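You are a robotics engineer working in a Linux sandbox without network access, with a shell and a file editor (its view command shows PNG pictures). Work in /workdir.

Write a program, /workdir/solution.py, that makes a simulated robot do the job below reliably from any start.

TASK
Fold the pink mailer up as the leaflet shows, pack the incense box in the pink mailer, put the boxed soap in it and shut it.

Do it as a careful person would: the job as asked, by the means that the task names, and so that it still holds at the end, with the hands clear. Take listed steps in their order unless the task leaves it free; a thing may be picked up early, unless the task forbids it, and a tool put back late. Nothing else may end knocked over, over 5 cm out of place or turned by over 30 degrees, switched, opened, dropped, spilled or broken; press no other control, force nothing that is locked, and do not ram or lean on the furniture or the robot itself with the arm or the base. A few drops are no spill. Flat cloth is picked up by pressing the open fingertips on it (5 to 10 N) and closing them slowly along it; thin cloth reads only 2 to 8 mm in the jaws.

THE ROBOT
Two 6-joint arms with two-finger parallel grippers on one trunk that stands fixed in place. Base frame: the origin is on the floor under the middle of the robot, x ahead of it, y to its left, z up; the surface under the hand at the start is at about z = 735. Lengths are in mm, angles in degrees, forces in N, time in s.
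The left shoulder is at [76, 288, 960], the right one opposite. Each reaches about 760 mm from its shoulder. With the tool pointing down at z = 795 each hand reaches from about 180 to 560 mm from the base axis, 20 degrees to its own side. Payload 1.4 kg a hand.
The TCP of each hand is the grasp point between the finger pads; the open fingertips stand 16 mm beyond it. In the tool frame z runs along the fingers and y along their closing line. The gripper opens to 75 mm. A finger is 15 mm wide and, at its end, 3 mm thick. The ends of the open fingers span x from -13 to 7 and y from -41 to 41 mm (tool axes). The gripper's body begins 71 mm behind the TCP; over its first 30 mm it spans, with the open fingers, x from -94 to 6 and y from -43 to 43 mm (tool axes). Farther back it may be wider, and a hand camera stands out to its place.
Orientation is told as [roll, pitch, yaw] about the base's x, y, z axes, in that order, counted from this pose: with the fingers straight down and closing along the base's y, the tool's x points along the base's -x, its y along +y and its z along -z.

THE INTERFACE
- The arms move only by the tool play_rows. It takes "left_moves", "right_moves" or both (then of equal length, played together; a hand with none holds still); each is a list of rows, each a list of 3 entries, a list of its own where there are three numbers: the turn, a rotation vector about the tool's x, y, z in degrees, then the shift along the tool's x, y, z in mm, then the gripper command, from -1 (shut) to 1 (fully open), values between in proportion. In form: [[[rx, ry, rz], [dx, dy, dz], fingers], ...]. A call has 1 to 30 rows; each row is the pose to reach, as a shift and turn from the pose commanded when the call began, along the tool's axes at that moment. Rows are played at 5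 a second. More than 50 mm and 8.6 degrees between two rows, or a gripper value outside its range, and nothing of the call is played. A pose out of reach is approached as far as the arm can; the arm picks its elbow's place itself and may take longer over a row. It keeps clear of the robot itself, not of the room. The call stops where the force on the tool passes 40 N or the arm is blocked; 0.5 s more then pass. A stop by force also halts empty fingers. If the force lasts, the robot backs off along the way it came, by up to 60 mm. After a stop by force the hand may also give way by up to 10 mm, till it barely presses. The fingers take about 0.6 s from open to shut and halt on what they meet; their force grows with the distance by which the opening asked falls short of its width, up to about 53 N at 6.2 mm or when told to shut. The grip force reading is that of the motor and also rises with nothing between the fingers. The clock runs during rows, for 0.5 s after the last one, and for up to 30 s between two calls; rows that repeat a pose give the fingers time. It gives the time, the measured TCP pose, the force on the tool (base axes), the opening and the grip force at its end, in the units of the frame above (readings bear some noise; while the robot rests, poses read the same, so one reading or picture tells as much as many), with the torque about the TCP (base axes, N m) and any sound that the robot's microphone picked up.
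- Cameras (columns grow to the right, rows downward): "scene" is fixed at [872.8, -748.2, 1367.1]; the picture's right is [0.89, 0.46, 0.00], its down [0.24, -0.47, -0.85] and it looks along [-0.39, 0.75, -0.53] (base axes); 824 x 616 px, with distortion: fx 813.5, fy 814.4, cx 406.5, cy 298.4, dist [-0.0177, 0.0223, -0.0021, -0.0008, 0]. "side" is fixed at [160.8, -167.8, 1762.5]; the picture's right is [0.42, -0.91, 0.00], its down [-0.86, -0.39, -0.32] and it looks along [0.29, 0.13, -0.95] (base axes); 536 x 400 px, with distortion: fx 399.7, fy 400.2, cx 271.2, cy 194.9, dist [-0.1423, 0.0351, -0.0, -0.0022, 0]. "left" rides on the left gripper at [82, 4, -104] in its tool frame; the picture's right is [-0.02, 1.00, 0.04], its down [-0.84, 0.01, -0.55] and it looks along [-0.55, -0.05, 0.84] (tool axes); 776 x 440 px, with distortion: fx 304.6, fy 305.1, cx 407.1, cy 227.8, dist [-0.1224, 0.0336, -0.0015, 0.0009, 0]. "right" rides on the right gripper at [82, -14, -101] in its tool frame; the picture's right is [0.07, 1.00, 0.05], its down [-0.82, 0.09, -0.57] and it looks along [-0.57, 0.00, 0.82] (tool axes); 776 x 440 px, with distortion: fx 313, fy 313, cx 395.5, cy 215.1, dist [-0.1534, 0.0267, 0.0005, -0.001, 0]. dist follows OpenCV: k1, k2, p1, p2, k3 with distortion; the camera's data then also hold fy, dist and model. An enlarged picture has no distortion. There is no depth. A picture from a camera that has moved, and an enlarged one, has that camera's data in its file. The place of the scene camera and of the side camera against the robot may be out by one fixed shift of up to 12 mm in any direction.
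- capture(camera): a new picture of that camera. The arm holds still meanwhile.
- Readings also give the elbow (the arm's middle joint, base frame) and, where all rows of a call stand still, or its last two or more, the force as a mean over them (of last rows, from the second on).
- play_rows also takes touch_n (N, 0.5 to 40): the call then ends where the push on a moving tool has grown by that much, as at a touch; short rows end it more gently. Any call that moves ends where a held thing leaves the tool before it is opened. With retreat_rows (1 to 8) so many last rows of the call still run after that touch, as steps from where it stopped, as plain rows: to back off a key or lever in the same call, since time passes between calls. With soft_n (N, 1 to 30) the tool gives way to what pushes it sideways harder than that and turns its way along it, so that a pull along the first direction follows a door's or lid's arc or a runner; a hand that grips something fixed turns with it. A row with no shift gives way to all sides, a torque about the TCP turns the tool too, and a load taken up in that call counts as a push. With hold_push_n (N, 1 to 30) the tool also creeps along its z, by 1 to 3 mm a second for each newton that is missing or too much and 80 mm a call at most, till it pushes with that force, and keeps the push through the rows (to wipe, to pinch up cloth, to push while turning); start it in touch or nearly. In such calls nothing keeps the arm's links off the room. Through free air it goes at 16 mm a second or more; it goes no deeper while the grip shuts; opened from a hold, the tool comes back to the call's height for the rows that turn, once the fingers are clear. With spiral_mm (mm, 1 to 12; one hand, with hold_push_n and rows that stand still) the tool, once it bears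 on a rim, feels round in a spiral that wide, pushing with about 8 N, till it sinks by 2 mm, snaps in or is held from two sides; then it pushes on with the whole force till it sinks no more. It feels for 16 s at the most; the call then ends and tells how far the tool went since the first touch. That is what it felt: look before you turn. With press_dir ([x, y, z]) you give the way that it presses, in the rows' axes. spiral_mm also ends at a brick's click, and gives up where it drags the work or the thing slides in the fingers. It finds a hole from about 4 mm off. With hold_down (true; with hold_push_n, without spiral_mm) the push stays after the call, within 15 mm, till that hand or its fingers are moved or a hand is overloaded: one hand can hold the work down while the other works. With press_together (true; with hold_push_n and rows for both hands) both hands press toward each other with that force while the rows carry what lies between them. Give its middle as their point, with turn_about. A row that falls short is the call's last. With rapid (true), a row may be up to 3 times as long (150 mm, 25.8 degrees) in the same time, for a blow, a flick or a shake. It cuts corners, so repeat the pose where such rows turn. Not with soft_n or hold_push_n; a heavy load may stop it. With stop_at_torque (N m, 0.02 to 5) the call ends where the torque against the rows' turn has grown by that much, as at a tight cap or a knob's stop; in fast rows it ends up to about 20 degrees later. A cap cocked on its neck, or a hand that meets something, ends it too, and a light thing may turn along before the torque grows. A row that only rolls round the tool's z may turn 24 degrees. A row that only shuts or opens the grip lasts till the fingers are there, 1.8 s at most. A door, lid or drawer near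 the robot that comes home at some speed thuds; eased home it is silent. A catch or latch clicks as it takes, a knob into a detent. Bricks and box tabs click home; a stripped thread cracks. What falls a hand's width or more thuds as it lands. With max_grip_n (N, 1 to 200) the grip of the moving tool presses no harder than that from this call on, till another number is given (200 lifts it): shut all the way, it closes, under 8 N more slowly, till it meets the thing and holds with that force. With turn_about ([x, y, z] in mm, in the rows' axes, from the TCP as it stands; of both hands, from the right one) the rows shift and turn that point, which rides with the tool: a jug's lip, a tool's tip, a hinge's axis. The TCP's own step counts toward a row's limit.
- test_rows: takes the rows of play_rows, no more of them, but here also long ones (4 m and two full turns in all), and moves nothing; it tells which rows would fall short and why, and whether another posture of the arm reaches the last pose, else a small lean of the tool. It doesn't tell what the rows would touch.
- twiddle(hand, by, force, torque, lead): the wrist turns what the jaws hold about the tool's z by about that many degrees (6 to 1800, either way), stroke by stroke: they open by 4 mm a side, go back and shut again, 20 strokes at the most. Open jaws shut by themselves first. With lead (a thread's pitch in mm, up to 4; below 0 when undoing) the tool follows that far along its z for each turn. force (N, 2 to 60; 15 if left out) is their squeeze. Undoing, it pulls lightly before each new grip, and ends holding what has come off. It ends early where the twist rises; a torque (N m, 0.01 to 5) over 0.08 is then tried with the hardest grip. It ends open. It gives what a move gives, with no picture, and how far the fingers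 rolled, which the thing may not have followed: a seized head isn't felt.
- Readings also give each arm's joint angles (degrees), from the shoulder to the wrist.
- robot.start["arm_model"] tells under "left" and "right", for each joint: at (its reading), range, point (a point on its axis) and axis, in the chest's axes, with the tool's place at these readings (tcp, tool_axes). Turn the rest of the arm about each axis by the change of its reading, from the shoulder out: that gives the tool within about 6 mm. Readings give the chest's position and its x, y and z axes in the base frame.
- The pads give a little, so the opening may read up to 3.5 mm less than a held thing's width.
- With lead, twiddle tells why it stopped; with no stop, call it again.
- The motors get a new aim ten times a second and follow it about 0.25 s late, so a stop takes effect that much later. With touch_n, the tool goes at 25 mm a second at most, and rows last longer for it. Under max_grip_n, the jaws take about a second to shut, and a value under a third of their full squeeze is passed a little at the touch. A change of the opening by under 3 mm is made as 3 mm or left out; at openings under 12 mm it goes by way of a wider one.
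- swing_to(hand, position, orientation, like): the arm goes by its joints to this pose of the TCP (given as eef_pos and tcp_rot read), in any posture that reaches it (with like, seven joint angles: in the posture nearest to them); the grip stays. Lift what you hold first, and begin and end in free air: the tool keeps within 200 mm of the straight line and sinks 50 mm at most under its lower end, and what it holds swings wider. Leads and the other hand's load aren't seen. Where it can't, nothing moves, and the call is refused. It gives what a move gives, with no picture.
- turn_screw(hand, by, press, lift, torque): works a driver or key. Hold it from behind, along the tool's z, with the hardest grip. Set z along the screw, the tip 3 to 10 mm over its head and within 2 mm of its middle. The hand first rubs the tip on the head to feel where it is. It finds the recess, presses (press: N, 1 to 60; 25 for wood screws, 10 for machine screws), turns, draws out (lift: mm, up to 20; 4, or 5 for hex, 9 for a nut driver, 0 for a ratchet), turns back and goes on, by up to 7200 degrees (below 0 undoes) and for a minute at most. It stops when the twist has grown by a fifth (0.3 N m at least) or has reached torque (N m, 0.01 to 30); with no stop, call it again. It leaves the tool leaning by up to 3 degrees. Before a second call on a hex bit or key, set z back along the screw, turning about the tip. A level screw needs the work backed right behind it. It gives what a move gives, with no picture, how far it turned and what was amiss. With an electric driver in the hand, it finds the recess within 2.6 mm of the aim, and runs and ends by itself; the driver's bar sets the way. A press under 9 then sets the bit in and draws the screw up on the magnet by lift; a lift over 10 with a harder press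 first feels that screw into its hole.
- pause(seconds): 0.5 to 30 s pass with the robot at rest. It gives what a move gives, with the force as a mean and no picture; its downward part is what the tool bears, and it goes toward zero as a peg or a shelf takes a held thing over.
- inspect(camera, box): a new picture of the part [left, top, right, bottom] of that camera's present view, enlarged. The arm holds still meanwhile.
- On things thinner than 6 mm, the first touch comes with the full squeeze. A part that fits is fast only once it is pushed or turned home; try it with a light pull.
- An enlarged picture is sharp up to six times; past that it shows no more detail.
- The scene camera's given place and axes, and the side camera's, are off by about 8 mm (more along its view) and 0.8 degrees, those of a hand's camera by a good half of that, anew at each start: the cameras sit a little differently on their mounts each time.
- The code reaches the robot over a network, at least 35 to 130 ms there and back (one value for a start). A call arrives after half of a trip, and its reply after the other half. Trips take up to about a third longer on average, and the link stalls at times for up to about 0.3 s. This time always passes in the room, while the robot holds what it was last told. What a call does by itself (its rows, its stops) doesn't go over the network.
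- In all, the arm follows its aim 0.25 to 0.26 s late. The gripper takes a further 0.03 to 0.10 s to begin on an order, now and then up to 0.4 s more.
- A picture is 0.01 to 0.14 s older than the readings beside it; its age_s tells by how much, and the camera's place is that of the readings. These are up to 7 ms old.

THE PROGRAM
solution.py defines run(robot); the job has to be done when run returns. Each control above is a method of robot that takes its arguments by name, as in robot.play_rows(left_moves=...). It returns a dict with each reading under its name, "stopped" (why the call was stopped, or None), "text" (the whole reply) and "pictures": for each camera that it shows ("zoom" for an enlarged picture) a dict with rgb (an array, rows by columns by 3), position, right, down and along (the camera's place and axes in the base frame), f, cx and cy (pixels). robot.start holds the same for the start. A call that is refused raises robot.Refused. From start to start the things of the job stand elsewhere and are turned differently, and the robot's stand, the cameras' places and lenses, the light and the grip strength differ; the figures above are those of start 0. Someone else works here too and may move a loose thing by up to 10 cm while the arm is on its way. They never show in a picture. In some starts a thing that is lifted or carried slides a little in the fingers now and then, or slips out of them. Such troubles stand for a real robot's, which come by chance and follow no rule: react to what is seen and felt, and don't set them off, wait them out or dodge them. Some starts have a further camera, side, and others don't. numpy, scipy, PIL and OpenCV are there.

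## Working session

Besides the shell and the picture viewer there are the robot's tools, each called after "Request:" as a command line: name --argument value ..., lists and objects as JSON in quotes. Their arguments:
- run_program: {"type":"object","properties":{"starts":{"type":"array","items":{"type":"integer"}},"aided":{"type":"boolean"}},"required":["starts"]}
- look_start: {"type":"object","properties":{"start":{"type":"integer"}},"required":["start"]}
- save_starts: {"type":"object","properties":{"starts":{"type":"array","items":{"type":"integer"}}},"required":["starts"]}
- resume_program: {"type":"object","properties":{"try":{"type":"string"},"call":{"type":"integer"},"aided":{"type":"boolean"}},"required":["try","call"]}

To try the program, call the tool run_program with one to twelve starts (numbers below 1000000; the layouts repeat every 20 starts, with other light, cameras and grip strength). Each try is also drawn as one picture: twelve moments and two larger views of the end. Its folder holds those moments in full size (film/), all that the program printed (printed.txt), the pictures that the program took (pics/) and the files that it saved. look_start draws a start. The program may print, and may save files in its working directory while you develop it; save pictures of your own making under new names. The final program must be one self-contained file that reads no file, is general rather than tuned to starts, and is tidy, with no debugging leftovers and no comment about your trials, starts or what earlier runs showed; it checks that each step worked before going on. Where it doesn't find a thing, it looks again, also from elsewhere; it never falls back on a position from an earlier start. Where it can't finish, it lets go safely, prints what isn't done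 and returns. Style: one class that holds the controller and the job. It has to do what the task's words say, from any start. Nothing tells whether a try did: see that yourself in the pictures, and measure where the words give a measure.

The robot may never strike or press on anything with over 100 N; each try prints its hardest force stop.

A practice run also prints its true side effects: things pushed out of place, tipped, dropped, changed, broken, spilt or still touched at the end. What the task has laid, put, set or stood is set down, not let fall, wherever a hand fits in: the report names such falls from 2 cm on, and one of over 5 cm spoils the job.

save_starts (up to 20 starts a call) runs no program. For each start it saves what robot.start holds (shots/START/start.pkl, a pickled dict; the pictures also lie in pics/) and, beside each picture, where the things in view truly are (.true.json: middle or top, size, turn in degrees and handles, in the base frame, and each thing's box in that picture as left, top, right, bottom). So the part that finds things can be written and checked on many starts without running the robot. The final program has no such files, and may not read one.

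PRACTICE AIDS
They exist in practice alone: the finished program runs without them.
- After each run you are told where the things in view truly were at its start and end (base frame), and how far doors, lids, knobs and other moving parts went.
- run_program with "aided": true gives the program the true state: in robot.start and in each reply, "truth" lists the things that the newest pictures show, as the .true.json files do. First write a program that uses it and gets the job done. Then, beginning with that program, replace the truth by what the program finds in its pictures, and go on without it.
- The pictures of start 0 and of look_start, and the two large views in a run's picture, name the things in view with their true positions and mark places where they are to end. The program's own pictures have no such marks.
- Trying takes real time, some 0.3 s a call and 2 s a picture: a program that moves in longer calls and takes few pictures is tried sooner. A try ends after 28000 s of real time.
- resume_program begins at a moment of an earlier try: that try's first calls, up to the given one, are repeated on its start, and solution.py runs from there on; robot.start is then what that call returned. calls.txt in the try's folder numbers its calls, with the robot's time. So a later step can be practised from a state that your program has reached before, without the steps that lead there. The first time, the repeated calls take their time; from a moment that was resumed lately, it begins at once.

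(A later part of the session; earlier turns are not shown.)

Request:
run_program --starts '[100,103,104,105,106,108,111,115,116,117]' --aided false

```text
start 100: the program ran to its end; ended at 1233 s after 849 calls; force stops 0; side effects: none; picture: runs/069_start100/film.png
truly, at the start (base frame, mm): pink mailer middle [446.0, -60.0, 730.0], turned -57.0 degrees; incense box middle [442.0, 280.0, 738.0], turned -87.0 degrees; pink mailer inside top [449.0, -58.0, 732.0], turned -57.0 degrees; boxed soap middle [454.0, -330.0, 739.0], turned -90.0 degrees; pink mailer left inner wall middle [339.0, 102.0, 730.0], turned to 0.0 degrees (shut 90.0, open 0.0); pink mailer left wall top middle [358.0, 73.0, 730.0], turned to 0.0 degrees (shut 90.0, open 0.0); pink mailer left front ear middle [307.0, -12.0, 730.0], turned to -0.0 degrees (shut 90.0, open 0.0); pink mailer left outer wall middle [377.0, 44.0, 730.0], turned to -0.0 degrees (shut 90.0, open 0.0); pink mailer left back ear middle [456.0, 86.0, 730.0], turned to 0.0 degrees (shut 90.0, open 0.0); pink mailer front wall middle [370.0, -110.0, 730.0], turned to 0.0 degrees (shut 90.0, open 0.0); pink mailer back wall middle [521.0, -11.0, 730.0], turned to -0.0 degrees (shut 90.0, open 0.0); pink mailer left lid wing middle [538.0, 127.0, 730.0], turned to 0.0 degrees (shut 90.0, open 0.0); pink mailer right front ear middle [435.0, -206.0, 730.0], turned to -0.0 degrees (shut 90.0, open 0.0); pink mailer lid middle [596.0, 38.0, 730.0], turned to -0.0 degrees (shut 90.0, open 0.0); pink mailer right outer wall middle [514.0, -165.0, 730.0], turned to -0.0 degrees (shut 90.0, open 0.0); pressing board middle [494.0, 52.0, 623.0], turned -87.0 degrees
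truly, at the end (base frame, mm): pink mailer middle [418.0, 3.0, 730.0], turned -68.0 degrees; incense box middle [452.0, 23.0, 741.0], turned -68.0 degrees; pink mailer inside top [422.0, 4.0, 732.0], turned -68.0 degrees; boxed soap middle [408.0, -11.0, 742.0], turned 111.0 degrees; pink mailer left wall top middle [384.0, 86.0, 794.0], turned to 84.5 degrees (shut 90.0, open 0.0); pink mailer left outer wall middle [383.0, 89.0, 762.0], turned to 89.6 degrees (shut 90.0, open 0.0); pink mailer right front ear middle [422.0, -93.0, 761.0], turned to 89.5 degrees (shut 90.0, open 0.0); pink mailer left back ear middle [414.0, 99.0, 760.0], turned to 89.5 degrees (shut 90.0, open 0.0); pink mailer left inner wall middle [385.0, 83.0, 763.0], turned to 94.8 degrees (shut 90.0, open 0.0); pink mailer right wall top middle [452.0, -81.0, 794.0], turned to 86.2 degrees (shut 90.0, open 0.0); pink mailer left lid wing middle [388.0, 78.0, 768.0], turned to 92.1 degrees (shut 90.0, open 0.0); pink mailer left front ear middle [353.0, 74.0, 761.0], turned to 89.5 degrees (shut 90.0, open 0.0); pink mailer right outer wall middle [454.0, -84.0, 762.0], turned to 89.6 degrees (shut 90.0, open 0.0); pink mailer right inner wall middle [451.0, -77.0, 763.0], turned to 93.1 degrees (shut 90.0, open 0.0); pink mailer right lid wing middle [449.0, -71.0, 768.0], turned to 94.8 degrees (shut 90.0, open 0.0); pink mailer front wall middle [363.0, -20.0, 762.0], turned to 89.2 degrees (shut 90.0, open 0.0)
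truly, parts that move: pink mailer left inner wall turns from 90 (shut) to 0 (open) degrees: 0 at the start, 0 to 108.6 on the way, 94.8 at the end; pink mailer left wall top turns from 90 (shut) to 0 (open) degrees: 0 at the start, 0 to 98.8 on the way, 84.5 at the end; pink mailer left front ear turns from 90 (shut) to 0 (open) degrees: -0 at the start, -3.4 to 155.5 on the way, 89.5 at the end; pink mailer left outer wall turns from 90 (shut) to 0 (open) degrees: -0 at the start, -0.1 to 90.4 on the way, 89.6 at the end; pink mailer left back ear turns from 90 (shut) to 0 (open) degrees: 0 at the start, -2.8 to 147.6 on the way, 89.5 at the end; pink mailer front wall turns from 90 (shut) to 0 (open) degrees: 0 at the start, 0 to 137.1 on the way, 89.2 at the end; pink mailer back wall turns from 90 (shut) to 0 (open) degrees: -0 at the start, -0.1 to 136.4 on the way, 91.2 at the end; pink mailer left lid wing turns from 90 (shut) to 0 (open) degrees: 0 at the start, 0 to 159 on the way, 92.1 at the end

start 103: the program ran to its end; ended at 1208 s after 855 calls; force stops 0; side effects: none; picture: runs/069_start103/film.png
truly, at the start (base frame, mm): pink mailer middle [442.0, -45.0, 735.0], turned -100.0 degrees; incense box middle [416.0, 264.0, 742.0], turned -84.0 degrees; pink mailer inside top [446.0, -46.0, 736.0], turned -100.0 degrees; boxed soap middle [486.0, -333.0, 743.0], turned -78.0 degrees; pink mailer left front ear middle [375.0, 85.0, 735.0], turned to -0.0 degrees (shut 90.0, open 0.0); pink mailer right front ear middle [334.0, -144.0, 735.0], turned to -0.0 degrees (shut 90.0, open 0.0); pink mailer front wall middle [354.0, -29.0, 735.0], turned to 0.0 degrees (shut 90.0, open 0.0); pink mailer left outer wall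 middle [465.0, 78.0, 735.0], turned to -0.0 degrees (shut 90.0, open 0.0); pink mailer right outer wall middle [420.0, -168.0, 735.0], turned to -0.0 degrees (shut 90.0, open 0.0); pink mailer left wall top middle [471.0, 112.0, 735.0], turned to 0.0 degrees (shut 90.0, open 0.0); pink mailer right wall top middle [414.0, -203.0, 735.0], turned to 0.0 degrees (shut 90.0, open 0.0); pink mailer left inner wall middle [477.0, 146.0, 735.0], turned to 0.0 degrees (shut 90.0, open 0.0); pink mailer right inner wall middle [408.0, -236.0, 735.0], turned to 0.0 degrees (shut 90.0, open 0.0); pink mailer right back ear middle [509.0, -176.0, 735.0], turned to 0.0 degrees (shut 90.0, open 0.0); pink mailer left back ear middle [551.0, 53.0, 735.0], turned to 0.0 degrees (shut 90.0, open 0.0); pink mailer back wall middle [532.0, -62.0, 735.0], turned to -0.0 degrees (shut 90.0, open 0.0)
truly, at the end (base frame, mm): pink mailer middle [420.0, -3.0, 735.0], turned -69.0 degrees; incense box middle [451.0, 22.0, 745.0], turned -69.0 degrees; pink mailer inside top [424.0, -2.0, 736.0], turned -69.0 degrees; boxed soap middle [411.0, -15.0, 746.0], turned 111.0 degrees; pink mailer left wall top middle [387.0, 81.0, 798.0], turned to 83.6 degrees (shut 90.0, open 0.0); pink mailer right front ear middle [421.0, -99.0, 765.0], turned to 89.5 degrees (shut 90.0, open 0.0); pink mailer left outer wall middle [386.0, 84.0, 767.0], turned to 89.6 degrees (shut 90.0, open 0.0); pink mailer right wall top middle [452.0, -87.0, 798.0], turned to 85.8 degrees (shut 90.0, open 0.0); pink mailer left back ear middle [417.0, 93.0, 765.0], turned to 89.5 degrees (shut 90.0, open 0.0); pink mailer left inner wall middle [389.0, 78.0, 768.0], turned to 95.7 degrees (shut 90.0, open 0.0);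 pink mailer left front ear middle [356.0, 69.0, 765.0], turned to 89.5 degrees (shut 90.0, open 0.0); pink mailer left lid wing middle [391.0, 73.0, 772.0], turned to 91.7 degrees (shut 90.0, open 0.0); pink mailer right outer wall middle [454.0, -90.0, 767.0], turned to 89.6 degrees (shut 90.0, open 0.0); pink mailer right inner wall middle [451.0, -84.0, 767.0], turned to 93.6 degrees (shut 90.0, open 0.0); pink mailer right lid wing middle [449.0, -78.0, 772.0], turned to 93.4 degrees (shut 90.0, open 0.0); pink mailer front wall middle [364.0, -24.0, 766.0], turned to 89.2 degrees (shut 90.0, open 0.0)
truly, parts that move: pink mailer left front ear turns from 90 (shut) to 0 (open) degrees: -0 at the start, -0 to 157 on the way, 89.5 at the end; pink mailer right front ear turns from 90 (shut) to 0 (open) degrees: -0 at the start, -0 to 154.5 on the way, 89.5 at the end; pink mailer front wall turns from 90 (shut) to 0 (open) degrees: 0 at the start, 0 to 133.5 on the way, 89.2 at the end; pink mailer left outer wall turns from 90 (shut) to 0 (open) degrees: -0 at the start, -0.1 to 90.4 on the way, 89.6 at the end; pink mailer right outer wall turns from 90 (shut) to 0 (open) degrees: -0 at the start, -0 to 90.4 on the way, 89.6 at the end; pink mailer left wall top turns from 90 (shut) to 0 (open) degrees: 0 at the start, 0 to 98.4 on the way, 83.6 at the end; pink mailer right wall top turns from 90 (shut) to 0 (open) degrees: 0 at the start, 0 to 98.6 on the way, 85.8 at the end; pink mailer left inner wall turns from 90 (shut) to 0 (open) degrees: 0 at the start, 0 to 107.9 on the way, 95.7 at the end

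start 104: the program ran to its end; ended at 1214 s after 812 calls; force stops 0; side effects: none; picture: runs/069_start104/film.png
truly, at the start (base frame, mm): pink mailer middle [447.0, 0.0, 727.0], turned -72.0 degrees; incense box middle [484.0, 341.0, 735.0], turned -95.0 degrees; pink mailer inside top [451.0, 1.0, 729.0], turned -72.0 degrees; boxed soap middle [431.0, -298.0, 736.0], turned -89.0 degrees; pink mailer left front ear middle [326.0, 82.0, 727.0], turned to -0.0 degrees (shut 90.0, open 0.0); pink mailer left wall top middle [398.0, 152.0, 727.0], turned to 0.0 degrees (shut 90.0, open 0.0); pink mailer left outer wall middle [408.0, 118.0, 727.0], turned to -0.0 degrees (shut 90.0, open 0.0); pink mailer left inner wall middle [387.0, 184.0, 727.0], turned to 0.0 degrees (shut 90.0, open 0.0); pink mailer front wall middle [362.0, -28.0, 727.0], turned to 0.0 degrees (shut 90.0, open 0.0); pink mailer left back ear middle [496.0, 138.0, 727.0], turned to 0.0 degrees (shut 90.0, open 0.0); pink mailer back wall middle [534.0, 28.0, 727.0], turned to -0.0 degrees (shut 90.0, open 0.0); pink mailer right front ear middle [399.0, -139.0, 727.0], turned to -0.0 degrees (shut 90.0, open 0.0); pink mailer left lid wing middle [586.0, 156.0, 727.0], turned to 0.0 degrees (shut 90.0, open 0.0); pink mailer right outer wall middle [486.0, -119.0, 727.0], turned to -0.0 degrees (shut 90.0, open 0.0); pink mailer lid middle [618.0, 55.0, 727.0], turned to -0.0 degrees (shut 90.0, open 0.0); pink mailer right back ear middle [568.0, -83.0, 727.0], turned to 0.0 degrees (shut 90.0, open 0.0)
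truly, at the end (base frame, mm): pink mailer middle [420.0, -7.0, 727.0], turned -70.0 degrees; incense box middle [454.0, 11.0, 738.0], turned 110.0 degrees; pink mailer inside top [423.0, -6.0, 729.0], turned -70.0 degrees; boxed soap middle [407.0, -15.0, 739.0], turned -74.0 degrees; pink mailer left wall top middle [389.0, 78.0, 791.0], turned to 83.1 degrees (shut 90.0, open 0.0); pink mailer left outer wall middle [388.0, 81.0, 759.0], turned to 89.6 degrees (shut 90.0, open 0.0); pink mailer right front ear middle [419.0, -103.0, 758.0], turned to 89.5 degrees (shut 90.0, open 0.0); pink mailer right wall top middle [450.0, -92.0, 791.0], turned to 83.5 degrees (shut 90.0, open 0.0); pink mailer left inner wall middle [391.0, 74.0, 760.0], turned to 96.2 degrees (shut 90.0, open 0.0); pink mailer left back ear middle [420.0, 88.0, 757.0], turned to 89.5 degrees (shut 90.0, open 0.0); pink mailer left front ear middle [358.0, 66.0, 758.0], turned to 89.5 degrees (shut 90.0, open 0.0); pink mailer left lid wing middle [393.0, 70.0, 764.0], turned to 90.4 degrees (shut 90.0, open 0.0); pink mailer right outer wall middle [451.0, -95.0, 759.0], turned to 89.6 degrees (shut 90.0, open 0.0); pink mailer right inner wall middle [449.0, -89.0, 760.0], turned to 95.8 degrees (shut 90.0, open 0.0); pink mailer right lid wing middle [447.0, -84.0, 764.0], turned to 92.3 degrees (shut 90.0, open 0.0); pink mailer right back ear middle [480.0, -82.0, 757.0], turned to 89.5 degrees (shut 90.0, open 0.0)
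truly, parts that move: pink mailer left front ear turns from 90 (shut) to 0 (open) degrees: -0 at the start, -2.9 to 160.3 on the way, 89.5 at the end; pink mailer left wall top turns from 90 (shut) to 0 (open) degrees: 0 at the start, 0 to 98.5 on the way, 83.1 at the end; pink mailer left outer wall turns from 90 (shut) to 0 (open) degrees: -0 at the start, -0 to 90.4 on the way, 89.6 at the end; pink mailer left inner wall turns from 90 (shut) to 0 (open) degrees: 0 at the start, 0 to 106.9 on the way, 96.2 at the end; pink mailer front wall turns from 90 (shut) to 0 (open) degrees: 0 at the start, 0 to 136.8 on the way, 89.2 at the end; pink mailer left back ear turns from 90 (shut) to 0 (open) degrees: 0 at the start, -3.1 to 145.3 on the way, 89.5 at the end; pink mailer back wall turns from 90 (shut) to 0 (open) degrees: -0 at the start, -0.4 to 136.7 on the way, 91.2 at the end; pink mailer right front ear turns from 90 (shut) to 0 (open) degrees: -0 at the start, -2.9 to 152.3 on the way, 89.5 at the end

start 105: the program ran to its end; ended at 1188 s after 819 calls; force stops 0; side effects: none; picture: runs/069_start105/film.png
truly, at the start (base frame, mm): pink mailer middle [347.0, -70.0, 732.0], turned -97.0 degrees; incense box middle [369.0, 258.0, 740.0], turned -89.0 degrees; pink mailer inside top [351.0, -71.0, 734.0], turned -97.0 degrees; boxed soap middle [347.0, -376.0, 741.0], turned -104.0 degrees; pink mailer left outer wall middle [361.0, 54.0, 732.0], turned to -0.0 degrees (shut 90.0, open 0.0); pink mailer left wall top middle [365.0, 89.0, 732.0], turned to 0.0 degrees (shut 90.0, open 0.0); pink mailer left front ear middle [272.0, 56.0, 732.0], turned to -0.0 degrees (shut 90.0, open 0.0); pink mailer right inner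 wall middle [324.0, -263.0, 732.0], turned to 0.0 degrees (shut 90.0, open 0.0); pink mailer right wall top middle [328.0, -229.0, 732.0], turned to 0.0 degrees (shut 90.0, open 0.0); pink mailer left inner wall middle [369.0, 123.0, 732.0], turned to 0.0 degrees (shut 90.0, open 0.0); pink mailer right back ear middle [422.0, -196.0, 732.0], turned to 0.0 degrees (shut 90.0, open 0.0); pink mailer right outer wall middle [332.0, -194.0, 732.0], turned to -0.0 degrees (shut 90.0, open 0.0); pink mailer left back ear middle [449.0, 35.0, 732.0], turned to 0.0 degrees (shut 90.0, open 0.0); pink mailer front wall middle [257.0, -60.0, 732.0], turned to 0.0 degrees (shut 90.0, open 0.0); pink mailer right lid wing middle [513.0, -196.0, 732.0], turned to 0.0 degrees (shut 90.0, open 0.0); pink mailer right front ear middle [245.0, -175.0, 732.0], turned to -0.0 degrees (shut 90.0, open 0.0)
truly, at the end (base frame, mm): pink mailer middle [411.0, 4.0, 732.0], turned -71.0 degrees; incense box middle [442.0, 20.0, 743.0], turned -73.0 degrees; pink mailer inside top [414.0, 6.0, 734.0], turned -71.0 degrees; pink mailer left wall top middle [381.0, 90.0, 796.0], turned to 85.0 degrees (shut 90.0, open 0.0); pink mailer left outer wall middle [380.0, 93.0, 764.0], turned to 89.6 degrees (shut 90.0, open 0.0); pink mailer left back ear middle [411.0, 100.0, 762.0], turned to 89.5 degrees (shut 90.0, open 0.0); pink mailer right front ear middle [409.0, -92.0, 763.0], turned to 89.5 degrees (shut 90.0, open 0.0); pink mailer left inner wall middle [382.0, 86.0, 765.0], turned to 94.3 degrees (shut 90.0, open 0.0); pink mailer left front ear middle [349.0, 78.0, 763.0], turned to 89.5 degrees (shut 90.0, open 0.0); pink mailer left lid wing middle [384.0, 81.0, 770.0], turned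 to 92.6 degrees (shut 90.0, open 0.0); pink mailer right wall top middle [441.0, -81.0, 796.0], turned to 84.3 degrees (shut 90.0, open 0.0); pink mailer right outer wall middle [442.0, -84.0, 764.0], turned to 89.6 degrees (shut 90.0, open 0.0); pink mailer right inner wall middle [439.0, -77.0, 765.0], turned to 95.0 degrees (shut 90.0, open 0.0); pink mailer right lid wing middle [438.0, -72.0, 770.0], turned to 91.8 degrees (shut 90.0, open 0.0); pink mailer right back ear middle [471.0, -70.0, 762.0], turned to 89.5 degrees (shut 90.0, open 0.0); pink mailer front wall middle [355.0, -15.0, 764.0], turned to 89.2 degrees (shut 90.0, open 0.0)
truly, parts that move: pink mailer left outer wall turns from 90 (shut) to 0 (open) degrees: -0 at the start, -0.1 to 90.4 on the way, 89.6 at the end; pink mailer left wall top turns from 90 (shut) to 0 (open) degrees: 0 at the start, 0 to 99.2 on the way, 85 at the end; pink mailer left front ear turns from 90 (shut) to 0 (open) degrees: -0 at the start, -0.8 to 160.9 on the way, 89.5 at the end; pink mailer right inner wall turns from 90 (shut) to 0 (open) degrees: 0 at the start, 0 to 109.4 on the way, 95 at the end; pink mailer right wall top turns from 90 (shut) to 0 (open) degrees: 0 at the start, 0 to 98.9 on the way, 84.3 at the end; pink mailer left inner wall turns from 90 (shut) to 0 (open) degrees: 0 at the start, 0 to 107.6 on the way, 94.3 at the end; pink mailer right back ear turns from 90 (shut) to 0 (open) degrees: 0 at the start, -1.2 to 151.1 on the way, 89.5 at the end; pink mailer right outer wall turns from 90 (shut) to 0 (open) degrees: -0 at the start, -0 to 90.4 on the way, 89.6 at the end

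start 106: the program ran to its end; ended at 1182 s after 796 calls; force stops 0; side effects: none; picture: runs/069_start106/film.png
truly, at the start (base frame, mm): pink mailer middle [389.0, 15.0, 739.0], turned -160.0 degrees; incense box middle [369.0, 328.0, 747.0], turned -90.0 degrees; pink mailer inside top [390.0, 11.0, 741.0], turned -160.0 degrees; boxed soap middle [381.0, -328.0, 748.0], turned -95.0 degrees; pink mailer right back ear middle [309.0, -108.0, 739.0], turned to 0.0 degrees (shut 90.0, open 0.0); pink mailer right lid wing middle [350.0, -190.0, 739.0], turned to 0.0 degrees (shut 90.0, open 0.0); pink mailer right outer wall middle [271.0, -27.0, 739.0], turned to -0.0 degrees (shut 90.0, open 0.0); pink mailer right wall top middle [238.0, -38.0, 739.0], turned to 0.0 degrees (shut 90.0, open 0.0); pink mailer back wall middle [419.0, -70.0, 739.0], turned to -0.0 degrees (shut 90.0, open 0.0); pink mailer right inner wall middle [206.0, -50.0, 739.0], turned to 0.0 degrees (shut 90.0, open 0.0); pink mailer lid middle [449.0, -154.0, 739.0], turned to -0.0 degrees (shut 90.0, open 0.0); pink mailer front wall middle [359.0, 100.0, 739.0], turned to 0.0 degrees (shut 90.0, open 0.0); pink mailer right front ear middle [250.0, 60.0, 739.0], turned to -0.0 degrees (shut 90.0, open 0.0); pink mailer tuck flap middle [477.0, -234.0, 739.0], turned to -0.0 degrees (shut 90.0, open 0.0); pink mailer left front ear middle [469.0, 138.0, 739.0], turned to -0.0 degrees (shut 90.0, open 0.0); pink mailer left back ear middle [528.0, -30.0, 739.0], turned to 0.0 degrees (shut 90.0, open 0.0)
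truly, at the end (base frame, mm): pink mailer middle [423.0, -1.0, 739.0], turned -69.0 degrees; incense box middle [454.0, 17.0, 750.0], turned -71.0 degrees; pink mailer inside top [427.0, 0.0, 741.0], turned -69.0 degrees; boxed soap middle [411.0, -13.0, 751.0], turned -70.0 degrees; pink mailer left wall top middle [392.0, 83.0, 803.0], turned to 83.1 degrees (shut 90.0, open 0.0); pink mailer left outer wall middle [390.0, 86.0, 771.0], turned to 89.6 degrees (shut 90.0, open 0.0); pink mailer right front ear middle [424.0, -97.0, 770.0], turned to 89.5 degrees (shut 90.0, open 0.0); pink mailer left back ear middle [422.0, 95.0, 769.0], turned to 89.5 degrees (shut 90.0, open 0.0); pink mailer left inner wall middle [393.0, 80.0, 772.0], turned to 96.2 degrees (shut 90.0, open 0.0); pink mailer left front ear middle [361.0, 72.0, 770.0], turned to 89.5 degrees (shut 90.0, open 0.0); pink mailer left lid wing middle [395.0, 75.0, 777.0], turned to 92.0 degrees (shut 90.0, open 0.0); pink mailer right wall top middle [455.0, -85.0, 803.0], turned to 85.1 degrees (shut 90.0, open 0.0); pink mailer right outer wall middle [456.0, -89.0, 771.0], turned to 89.6 degrees (shut 90.0, open 0.0); pink mailer right inner wall middle [454.0, -82.0, 772.0], turned to 94.2 degrees (shut 90.0, open 0.0); pink mailer right lid wing middle [452.0, -77.0, 777.0], turned to 92.6 degrees (shut 90.0, open 0.0); pink mailer front wall middle [368.0, -22.0, 770.0], turned to 89.2 degrees (shut 90.0, open 0.0)
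truly, parts that move: pink mailer right back ear turns from 90 (shut) to 0 (open) degrees: 0 at the start, -1.2 to 153.7 on the way, 89.5 at the end; pink mailer right lid wing turns from 90 (shut) to 0 (open) degrees: 0 at the start, 0 to 159.9 on the way, 92.6 at the end; pink mailer right outer wall turns from 90 (shut) to 0 (open) degrees: -0 at the start, -0 to 90.4 on the way, 89.6 at the end; pink mailer right wall top turns from 90 (shut) to 0 (open) degrees: 0 at the start, 0 to 98.6 on the way, 85.1 at the end; pink mailer back wall turns from 90 (shut) to 0 (open) degrees: -0 at the start, -0 to 136.5 on the way, 91.2 at the end; pink mailer right inner wall turns from 90 (shut) to 0 (open) degrees: 0 at the start, 0 to 102.8 on the way, 94.2 at the end; pink mailer lid turns from 90 (shut) to 0 (open) degrees: -0 at the start, -5.9 to 91.1 on the way, 91.1 at the end; pink mailer front wall turns from 90 (shut) to 0 (open) degrees: 0 at the start, 0 to 136.7 on the way, 89.2 at the end

start 108: the program ran to its end; ended at 1262 s after 875 calls; force stops 0; side effects: none; picture: runs/069_start108/film.png
truly, at the start (base frame, mm): pink mailer middle [336.0, 33.0, 739.0], turned -122.0 degrees; incense box middle [346.0, 387.0, 747.0], turned -84.0 degrees; pink mailer inside top [339.0, 31.0, 741.0], turned -122.0 degrees; boxed soap middle [401.0, -228.0, 748.0], turned -91.0 degrees; pink mailer right outer wall middle [271.0, -73.0, 739.0], turned to -0.0 degrees (shut 90.0, open 0.0); pink mailer right wall top middle [252.0, -103.0, 739.0], turned to 0.0 degrees (shut 90.0, open 0.0); pink mailer right front ear middle [199.0, -19.0, 739.0], turned to -0.0 degrees (shut 90.0, open 0.0); pink mailer right inner wall middle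 [234.0, -132.0, 739.0], turned to 0.0 degrees (shut 90.0, open 0.0); pink mailer right back ear middle [351.0, -112.0, 739.0], turned to 0.0 degrees (shut 90.0, open 0.0); pink mailer front wall middle [259.0, 80.0, 739.0], turned to 0.0 degrees (shut 90.0, open 0.0); pink mailer back wall middle [413.0, -14.0, 739.0], turned to -0.0 degrees (shut 90.0, open 0.0); pink mailer left front ear middle [321.0, 179.0, 739.0], turned to -0.0 degrees (shut 90.0, open 0.0); pink mailer right lid wing middle [434.0, -151.0, 739.0], turned to 0.0 degrees (shut 90.0, open 0.0); pink mailer left outer wall middle [401.0, 140.0, 739.0], turned to -0.0 degrees (shut 90.0, open 0.0); pink mailer left wall top middle [420.0, 169.0, 739.0], turned to 0.0 degrees (shut 90.0, open 0.0); pink mailer left inner wall middle [438.0, 199.0, 739.0], turned to 0.0 degrees (shut 90.0, open 0.0)
truly, at the end (base frame, mm): pink mailer middle [419.0, -1.0, 739.0], turned -70.0 degrees; incense box middle [452.0, 12.0, 750.0], turned -73.0 degrees; pink mailer inside top [422.0, 0.0, 741.0], turned -70.0 degrees; boxed soap middle [406.0, -18.0, 751.0], turned -70.0 degrees; pink mailer left wall top middle [387.0, 83.0, 803.0], turned to 82.4 degrees (shut 90.0, open 0.0); pink mailer left outer wall middle [386.0, 87.0, 771.0], turned to 89.6 degrees (shut 90.0, open 0.0); pink mailer right front ear middle [419.0, -97.0, 770.0], turned to 89.5 degrees (shut 90.0, open 0.0); pink mailer left back ear middle [418.0, 94.0, 769.0], turned to 89.5 degrees (shut 90.0, open 0.0); pink mailer left inner wall middle [389.0, 80.0, 772.0], turned to 96.9 degrees (shut 90.0, open 0.0); pink mailer left front ear middle [356.0, 72.0, 770.0], turned to 89.5 degrees (shut 90.0, open 0.0); pink mailer left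 lid wing middle [391.0, 75.0, 777.0], turned to 92.9 degrees (shut 90.0, open 0.0); pink mailer right wall top middle [450.0, -86.0, 802.0], turned to 86.7 degrees (shut 90.0, open 0.0); pink mailer right outer wall middle [451.0, -89.0, 771.0], turned to 89.6 degrees (shut 90.0, open 0.0); pink mailer right inner wall middle [448.0, -82.0, 772.0], turned to 92.6 degrees (shut 90.0, open 0.0); pink mailer right lid wing middle [447.0, -77.0, 777.0], turned to 91.7 degrees (shut 90.0, open 0.0); pink mailer right back ear middle [480.0, -75.0, 769.0], turned to 89.5 degrees (shut 90.0, open 0.0)
truly, parts that move: pink mailer right outer wall turns from 90 (shut) to 0 (open) degrees: -0 at the start, -0 to 90.4 on the way, 89.6 at the end; pink mailer right wall top turns from 90 (shut) to 0 (open) degrees: 0 at the start, 0 to 98.2 on the way, 86.7 at the end; pink mailer right front ear turns from 90 (shut) to 0 (open) degrees: -0 at the start, -0.8 to 155.4 on the way, 89.5 at the end; pink mailer right inner wall turns from 90 (shut) to 0 (open) degrees: 0 at the start, 0 to 109.5 on the way, 92.6 at the end; pink mailer right back ear turns from 90 (shut) to 0 (open) degrees: 0 at the start, -1.3 to 149.8 on the way, 89.5 at the end; pink mailer front wall turns from 90 (shut) to 0 (open) degrees: 0 at the start, 0 to 134.8 on the way, 89.2 at the end; pink mailer back wall turns from 90 (shut) to 0 (open) degrees: -0 at the start, -0.1 to 136.4 on the way, 91.2 at the end; pink mailer left front ear turns from 90 (shut) to 0 (open) degrees: -0 at the start, -0.8 to 157.3 on the way, 89.5 at the end
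raising the front wall: the front wall could not be pinched

start 111: the program ran to its end; ended at 1245 s after 882 calls; force stops 1, the hardest at 40 N; side effects: none; picture: runs/069_start111/film.png
truly, at the start (base frame, mm): pink mailer middle [444.0, -37.0, 733.0], turned -83.0 degrees; incense box middle [446.0, 297.0, 741.0], turned -85.0 degrees; pink mailer inside top [448.0, -37.0, 735.0], turned -83.0 degrees; boxed soap middle [520.0, -335.0, 742.0], turned -106.0 degrees; pink mailer left front ear middle [342.0, 68.0, 733.0], turned to -0.0 degrees (shut 90.0, open 0.0); pink mailer left outer wall middle [429.0, 87.0, 733.0], turned to -0.0 degrees (shut 90.0, open 0.0); pink mailer left wall top middle [425.0, 122.0, 733.0], turned to 0.0 degrees (shut 90.0, open 0.0); pink mailer left inner wall middle [421.0, 156.0, 733.0], turned to 0.0 degrees (shut 90.0, open 0.0); pink mailer front wall middle [354.0, -48.0, 733.0], turned to 0.0 degrees (shut 90.0, open 0.0); pink mailer right front ear middle [368.0, -163.0, 733.0], turned to -0.0 degrees (shut 90.0, open 0.0); pink mailer right outer wall middle [458.0, -161.0, 733.0], turned to -0.0 degrees (shut 90.0, open 0.0); pink mailer left back ear middle [519.0, 88.0, 733.0], turned to 0.0 degrees (shut 90.0, open 0.0); pink mailer right wall top middle [462.0, -196.0, 733.0], turned to 0.0 degrees (shut 90.0, open 0.0); pink mailer right inner wall middle [466.0, -230.0, 733.0], turned to 0.0 degrees (shut 90.0, open 0.0); pink mailer back wall middle [534.0, -27.0, 733.0], turned to -0.0 degrees (shut 90.0, open 0.0); pink mailer right back ear middle [546.0, -142.0, 733.0], turned to 0.0 degrees (shut 90.0, open 0.0)
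truly, at the end (base frame, mm): pink mailer middle [415.0, 1.0, 733.0], turned -69.0 degrees; incense box middle [446.0, 25.0, 744.0], turned -68.0 degrees; pink mailer inside top [418.0, 2.0, 735.0], turned -69.0 degrees; boxed soap middle [404.0, -10.0, 745.0], turned -70.0 degrees; pink mailer left wall top middle [382.0, 85.0, 797.0], turned to 81.7 degrees (shut 90.0, open 0.0); pink mailer left outer wall middle [381.0, 88.0, 765.0], turned to 89.6 degrees (shut 90.0, open 0.0); pink mailer left back ear middle [412.0, 96.0, 763.0], turned to 89.5 degrees (shut 90.0, open 0.0); pink mailer right front ear middle [416.0, -95.0, 764.0], turned to 89.5 degrees (shut 90.0, open 0.0); pink mailer left inner wall middle [384.0, 81.0, 766.0], turned to 97.5 degrees (shut 90.0, open 0.0); pink mailer left lid wing middle [386.0, 77.0, 771.0], turned to 90.7 degrees (shut 90.0, open 0.0); pink mailer left front ear middle [351.0, 73.0, 764.0], turned to 89.5 degrees (shut 90.0, open 0.0); pink mailer right wall top middle [447.0, -83.0, 797.0], turned to 83.3 degrees (shut 90.0, open 0.0); pink mailer right outer wall middle [448.0, -86.0, 765.0], turned to 89.6 degrees (shut 90.0, open 0.0); pink mailer right inner wall middle [446.0, -80.0, 766.0], turned to 96.0 degrees (shut 90.0, open 0.0); pink mailer right lid wing middle [444.0, -75.0, 771.0], turned to 91.4 degrees (shut 90.0, open 0.0); pink mailer right back ear middle [477.0, -72.0, 763.0], turned to 89.5 degrees (shut 90.0, open 0.0)
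truly, parts that move: pink mailer left front ear turns from 90 (shut) to 0 (open) degrees: -0 at the start, -1.4 to 158.5 on the way, 89.5 at the end; pink mailer left outer wall turns from 90 (shut) to 0 (open) degrees: -0 at the start, -0.1 to 90.4 on the way, 89.6 at the end; pink mailer left wall top turns from 90 (shut) to 0 (open) degrees: 0 at the start, 0 to 98.3 on the way, 81.7 at the end; pink mailer left inner wall turns from 90 (shut) to 0 (open) degrees: 0 at the start, 0 to 108.6 on the way, 97.5 at the end; pink mailer front wall turns from 90 (shut) to 0 (open) degrees: 0 at the start, 0 to 135.4 on the way, 89.2 at the end; pink mailer right front ear turns from 90 (shut) to 0 (open) degrees: -0 at the start, -1.4 to 156.5 on the way, 89.5 at the end; pink mailer right outer wall turns from 90 (shut) to 0 (open) degrees: -0 at the start, -0.1 to 90.4 on the way, 89.6 at the end; pink mailer left back ear turns from 90 (shut) to 0 (open) degrees: 0 at the start, -3.1 to 144.9 on the way, 89.5 at the end
moving the incense box aside: the left arm can't follow its way

start 115: the program ran to its end; ended at 1159 s after 808 calls; force stops 0; side effects: none; picture: runs/069_start115/film.png
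truly, at the start (base frame, mm): pink mailer middle [411.0, 16.0, 727.0], turned -57.0 degrees; incense box middle [421.0, 304.0, 734.0], turned -88.0 degrees; pink mailer inside top [414.0, 18.0, 728.0], turned -57.0 degrees; boxed soap middle [421.0, -314.0, 735.0], turned -93.0 degrees; pink mailer left outer wall middle [342.0, 121.0, 727.0], turned to -0.0 degrees (shut 90.0, open 0.0); pink mailer left wall top middle [323.0, 150.0, 727.0], turned to 0.0 degrees (shut 90.0, open 0.0); pink mailer left back ear middle [422.0, 162.0, 727.0], turned to 0.0 degrees (shut 90.0, open 0.0); pink mailer left inner wall middle [305.0, 179.0, 727.0], turned to 0.0 degrees (shut 90.0, open 0.0); pink mailer left front ear middle [272.0, 65.0, 727.0], turned to -0.0 degrees (shut 90.0, open 0.0); pink mailer front wall middle [335.0, -33.0, 727.0], turned to 0.0 degrees (shut 90.0, open 0.0); pink mailer right front ear middle [399.0, -130.0, 727.0], turned to -0.0 degrees (shut 90.0, open 0.0); pink mailer back wall middle [487.0, 66.0, 727.0], turned to -0.0 degrees (shut 90.0, open 0.0); pink mailer left lid wing middle [504.0, 203.0, 727.0], turned to 0.0 degrees (shut 90.0, open 0.0); pink mailer lid middle [561.0, 114.0, 727.0], turned to -0.0 degrees (shut 90.0, open 0.0); pink mailer right outer wall middle [479.0, -88.0, 727.0], turned to -0.0 degrees (shut 90.0, open 0.0); pink mailer right wall top middle [498.0, -118.0, 727.0], turned to 0.0 degrees (shut 90.0, open 0.0)
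truly, at the end (base frame, mm): pink mailer middle [419.0, 1.0, 727.0], turned -70.0 degrees; pink mailer inside top [423.0, 2.0, 728.0], turned -70.0 degrees; pink mailer left wall top middle [389.0, 85.0, 790.0], turned to 83.2 degrees (shut 90.0, open 0.0); pink mailer left outer wall middle [388.0, 89.0, 759.0], turned to 89.6 degrees (shut 90.0, open 0.0); pink mailer left inner wall middle [390.0, 82.0, 760.0], turned to 96.1 degrees (shut 90.0, open 0.0); pink mailer left back ear middle [419.0, 96.0, 756.0], turned to 89.5 degrees (shut 90.0, open 0.0); pink mailer left front ear middle [358.0, 74.0, 757.0], turned to 89.5 degrees (shut 90.0, open 0.0); pink mailer right front ear middle [419.0, -95.0, 757.0], turned to 89.5 degrees (shut 90.0, open 0.0); pink mailer left lid wing middle [392.0, 78.0, 764.0], turned to 91.0 degrees (shut 90.0, open 0.0); pink mailer right wall top middle [450.0, -84.0, 790.0], turned to 85.1 degrees (shut 90.0, open 0.0); pink mailer right outer wall middle [451.0, -87.0, 759.0], turned to 89.6 degrees (shut 90.0, open 0.0); pink mailer right inner wall middle [448.0, -81.0, 759.0], turned to 94.2 degrees (shut 90.0, open 0.0); pink mailer right lid wing middle [447.0, -76.0, 764.0], turned to 92.2 degrees (shut 90.0, open 0.0); pink mailer right back ear middle [480.0, -73.0, 756.0], turned to 89.5 degrees (shut 90.0, open 0.0); pink mailer front wall middle [363.0, -20.0, 758.0], turned to 89.2 degrees (shut 90.0, open 0.0); pink mailer tuck flap middle [366.0, -19.0, 757.0], turned to 88.5 degrees (shut 90.0, open 0.0)
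truly, parts that move: pink mailer left outer wall turns from 90 (shut) to 0 (open) degrees: -0 at the start, -0.1 to 90.4 on the way, 89.6 at the end; pink mailer left wall top turns from 90 (shut) to 0 (open) degrees: 0 at the start, 0 to 99.4 on the way, 83.2 at the end; pink mailer left back ear turns from 90 (shut) to 0 (open) degrees: 0 at the start, -2.6 to 145.8 on the way, 89.5 at the end; pink mailer left inner wall turns from 90 (shut) to 0 (open) degrees: 0 at the start, 0 to 106.8 on the way, 96.1 at the end; pink mailer left front ear turns from 90 (shut) to 0 (open) degrees: -0 at the start, -3.3 to 154.9 on the way, 89.5 at the end; pink mailer front wall turns from 90 (shut) to 0 (open) degrees: 0 at the start, 0 to 137 on the way, 89.2 at the end; pink mailer right front ear turns from 90 (shut) to 0 (open) degrees: -0 at the start, -3.3 to 151.3 on the way, 89.5 at the end; pink mailer back wall turns from 90 (shut) to 0 (open) degrees: -0 at the start, -0.2 to 136.3 on the way, 91.2 at the end

start 116: the program ran to its end; ended at 1211 s after 822 calls; force stops 0; side effects: none; picture: runs/069_start116/film.png
truly, at the start (base frame, mm): pink mailer middle [362.0, 60.0, 730.0], turned -120.0 degrees; incense box middle [335.0, 395.0, 737.0], turned -86.0 degrees; pink mailer inside top [365.0, 58.0, 731.0], turned -120.0 degrees; boxed soap middle [373.0, -213.0, 738.0], turned -108.0 degrees; pink mailer right outer wall middle [299.0, -48.0, 730.0], turned to -0.0 degrees (shut 90.0, open 0.0); pink mailer right wall top middle [281.0, -78.0, 730.0], turned to 0.0 degrees (shut 90.0, open 0.0); pink mailer right front ear middle [226.0, 5.0, 730.0], turned to -0.0 degrees (shut 90.0, open 0.0); pink mailer right inner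 wall middle [264.0, -108.0, 730.0], turned to 0.0 degrees (shut 90.0, open 0.0); pink mailer right back ear middle [380.0, -85.0, 730.0], turned to 0.0 degrees (shut 90.0, open 0.0); pink mailer left front ear middle [344.0, 205.0, 730.0], turned to -0.0 degrees (shut 90.0, open 0.0); pink mailer front wall middle [284.0, 106.0, 730.0], turned to 0.0 degrees (shut 90.0, open 0.0); pink mailer left outer wall middle [425.0, 168.0, 730.0], turned to -0.0 degrees (shut 90.0, open 0.0); pink mailer back wall middle [440.0, 14.0, 730.0], turned to -0.0 degrees (shut 90.0, open 0.0); pink mailer left wall top middle [443.0, 198.0, 730.0], turned to 0.0 degrees (shut 90.0, open 0.0); pink mailer left inner wall middle [460.0, 228.0, 730.0], turned to 0.0 degrees (shut 90.0, open 0.0); pink mailer right lid wing middle [464.0, -122.0, 730.0], turned to 0.0 degrees (shut 90.0, open 0.0)
truly, at the end (base frame, mm): pink mailer middle [415.0, -6.0, 730.0], turned -69.0 degrees; incense box middle [448.0, 16.0, 740.0], turned 111.0 degrees; pink mailer inside top [419.0, -4.0, 731.0], turned -69.0 degrees; boxed soap middle [405.0, -18.0, 741.0], turned -68.0 degrees; pink mailer left wall top middle [383.0, 79.0, 793.0], turned to 81.7 degrees (shut 90.0, open 0.0); pink mailer left outer wall middle [381.0, 82.0, 762.0], turned to 89.6 degrees (shut 90.0, open 0.0); pink mailer left back ear middle [413.0, 90.0, 760.0], turned to 89.5 degrees (shut 90.0, open 0.0); pink mailer left inner wall middle [384.0, 75.0, 763.0], turned to 97.6 degrees (shut 90.0, open 0.0); pink mailer right front ear middle [416.0, -102.0, 760.0], turned to 89.5 degrees (shut 90.0, open 0.0); pink mailer left front ear middle [352.0, 67.0, 760.0], turned to 89.5 degrees (shut 90.0, open 0.0); pink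 mailer left lid wing middle [386.0, 70.0, 767.0], turned to 92.7 degrees (shut 90.0, open 0.0); pink mailer right wall top middle [447.0, -90.0, 793.0], turned to 85.4 degrees (shut 90.0, open 0.0); pink mailer right outer wall middle [449.0, -93.0, 762.0], turned to 89.6 degrees (shut 90.0, open 0.0); pink mailer right inner wall middle [446.0, -86.0, 762.0], turned to 94.0 degrees (shut 90.0, open 0.0); pink mailer right lid wing middle [445.0, -82.0, 767.0], turned to 89.8 degrees (shut 90.0, open 0.0); pink mailer front wall middle [359.0, -27.0, 761.0], turned to 89.2 degrees (shut 90.0, open 0.0)
truly, parts that move: pink mailer right outer wall turns from 90 (shut) to 0 (open) degrees: -0 at the start, -0 to 90.4 on the way, 89.6 at the end; pink mailer right wall top turns from 90 (shut) to 0 (open) degrees: 0 at the start, 0 to 98.3 on the way, 85.4 at the end; pink mailer right front ear turns from 90 (shut) to 0 (open) degrees: -0 at the start, -3.8 to 154.2 on the way, 89.5 at the end; pink mailer right inner wall turns from 90 (shut) to 0 (open) degrees: 0 at the start, 0 to 108.1 on the way, 94 at the end; pink mailer right back ear turns from 90 (shut) to 0 (open) degrees: 0 at the start, -1.3 to 154.9 on the way, 89.5 at the end; pink mailer left front ear turns from 90 (shut) to 0 (open) degrees: -0 at the start, -3.8 to 159.1 on the way, 89.5 at the end; pink mailer front wall turns from 90 (shut) to 0 (open) degrees: 0 at the start, 0 to 137.4 on the way, 89.2 at the end; pink mailer left outer wall turns from 90 (shut) to 0 (open) degrees: -0 at the start, -0.1 to 90.4 on the way, 89.6 at the end

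start 117: the program ran to its end; ended at 1185 s after 830 calls; force stops 0; side effects: none; picture: runs/069_start117/film.png
truly, at the start (base frame, mm): pink mailer middle [416.0, 29.0, 739.0], turned -66.0 degrees; incense box middle [439.0, 284.0, 746.0], turned -85.0 degrees; pink mailer inside top [420.0, 30.0, 740.0], turned -66.0 degrees; boxed soap middle [463.0, -330.0, 747.0], turned -112.0 degrees; pink mailer left inner wall middle [337.0, 206.0, 739.0], turned to 0.0 degrees (shut 90.0, open 0.0); pink mailer left wall top middle [351.0, 175.0, 739.0], turned to 0.0 degrees (shut 90.0, open 0.0); pink mailer left outer wall middle [365.0, 143.0, 739.0], turned to -0.0 degrees (shut 90.0, open 0.0); pink mailer left back ear middle [450.0, 171.0, 739.0], turned to 0.0 degrees (shut 90.0, open 0.0); pink mailer right front ear middle [381.0, -114.0, 739.0], turned to -0.0 degrees (shut 90.0, open 0.0); pink mailer left front ear middle [287.0, 99.0, 739.0], turned to -0.0 degrees (shut 90.0, open 0.0); pink mailer left lid wing middle [538.0, 198.0, 739.0], turned to 0.0 degrees (shut 90.0, open 0.0); pink mailer front wall middle [333.0, -8.0, 739.0], turned to 0.0 degrees (shut 90.0, open 0.0); pink mailer right outer wall middle [466.0, -86.0, 739.0], turned to -0.0 degrees (shut 90.0, open 0.0); pink mailer back wall middle [499.0, 65.0, 739.0], turned to -0.0 degrees (shut 90.0, open 0.0); pink mailer right wall top middle [481.0, -117.0, 739.0], turned to 0.0 degrees (shut 90.0, open 0.0); pink mailer right inner wall middle [494.0, -149.0, 739.0], turned to 0.0 degrees (shut 90.0, open 0.0)
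truly, at the end (base frame, mm): pink mailer middle [411.0, -2.0, 739.0], turned -69.0 degrees; incense box middle [437.0, 14.0, 749.0], turned -73.0 degrees; pink mailer inside top [415.0, -1.0, 740.0], turned -69.0 degrees; boxed soap middle [400.0, -19.0, 750.0], turned -70.0 degrees; pink mailer left wall top middle [379.0, 82.0, 802.0], turned to 83.3 degrees (shut 90.0, open 0.0); pink mailer left outer wall middle [378.0, 85.0, 770.0], turned to 89.6 degrees (shut 90.0, open 0.0); pink mailer right front ear middle [412.0, -98.0, 769.0], turned to 89.5 degrees (shut 90.0, open 0.0); pink mailer left back ear middle [409.0, 93.0, 768.0], turned to 89.5 degrees (shut 90.0, open 0.0); pink mailer left inner wall middle [380.0, 78.0, 772.0], turned to 96.0 degrees (shut 90.0, open 0.0); pink mailer right wall top middle [443.0, -87.0, 802.0], turned to 83.6 degrees (shut 90.0, open 0.0); pink mailer left lid wing middle [382.0, 74.0, 776.0], turned to 90.4 degrees (shut 90.0, open 0.0); pink mailer left front ear middle [348.0, 70.0, 769.0], turned to 89.5 degrees (shut 90.0, open 0.0); pink mailer right outer wall middle [444.0, -90.0, 770.0], turned to 89.6 degrees (shut 90.0, open 0.0); pink mailer right inner wall middle [442.0, -83.0, 771.0], turned to 95.8 degrees (shut 90.0, open 0.0); pink mailer right lid wing middle [440.0, -78.0, 776.0], turned to 93.0 degrees (shut 90.0, open 0.0); pink mailer right back ear middle [473.0, -75.0, 768.0], turned to 89.5 degrees (shut 90.0, open 0.0)
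truly, parts that move: pink mailer left inner wall turns from 90 (shut) to 0 (open) degrees: 0 at the start, 0 to 109.1 on the way, 96 at the end; pink mailer left wall top turns from 90 (shut) to 0 (open) degrees: 0 at the start, 0 to 98.7 on the way, 83.3 at the end; pink mailer left outer wall turns from 90 (shut) to 0 (open) degrees: -0 at the start, -0.1 to 90.4 on the way, 89.6 at the end; pink mailer left back ear turns from 90 (shut) to 0 (open) degrees: 0 at the start, -3.4 to 147.3 on the way, 89.5 at the end; pink mailer right front ear turns from 90 (shut) to 0 (open) degrees: -0 at the start, -1.1 to 153.4 on the way, 89.5 at the end; pink mailer left front ear turns from 90 (shut) to 0 (open) degrees: -0 at the start, -1.1 to 154.6 on the way, 89.5 at the end; pink mailer left lid wing turns from 90 (shut) to 0 (open) degrees: 0 at the start, 0 to 156.3 on the way, 90.4 at the end; pink mailer front wall turns from 90 (shut) to 0 (open) degrees: 0 at the start, 0 to 135.1 on the way, 89.2 at the end
```

```bash
cd /workdir; cp solution.py dev/final069.py; ls runs/069_start115 runs/069_start115/film; ls runs/069_start115/pics | tail -60 | tr '\n' ' '; for d in runs/069*; do echo $d; cat $d/printed.txt; done; head -5 runs/069_start111/calls.txt | cut -c1-200
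```

```text
runs/069_start115:
calls.txt
film
film.png
pics
printed.txt
solution.py

runs/069_start115/film:
00_0s.png
01_36s.png
02_84s.png
03_126s.png
04_185s.png
05_261s.png
06_405s.png
07_560s.png
08_693s.png
09_814s.png
10_1005s.png
11_1159s.png
722_left.json 722_left.png 730_zoom.json 730_zoom.png 731_zoom.json 731_zoom.png 732_left.json 732_left.png 733_right.json 733_right.png 751_zoom.json 751_zoom.png 752_zoom.json 752_zoom.png 753_right.json 753_right.png 765_zoom.json 765_zoom.png 766_zoom.json 766_zoom.png 767_right.json 767_right.png 774_zoom.json 774_zoom.png 775_zoom.json 775_zoom.png 776_left.json 776_left.png 777_right.json 777_right.png 798_zoom.json 798_zoom.png 799_zoom.json 799_zoom.png 800_left.json 800_left.png 801_right.json 801_right.png 817_zoom.json 817_zoom.png 818_zoom.json 818_zoom.png 819_left.json 819_left.png 820_right.json 820_right.png 830_zoom.json 830_zoom.png 831_zoom.json 831_zoom.png 832_left.json 832_left.png 862_zoom.json 862_zoom.png 863_zoom.json 863_zoom.png 864_left.json 864_left.png 865_right.json 865_right.png runs/069_start100
runs/069_start103
runs/069_start104
runs/069_start105
runs/069_start106
runs/069_start108
raising the front wall: the front wall could not be pinched
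runs/069_start111
moving the incense box aside: the left arm can't follow its way
runs/069_start115
runs/069_start116
runs/069_start117
1 1.4 s play_rows
2 2.2 s swing_to
3 3.0 s swing_to
4 3.0 s capture
5 3.4 s capture
```

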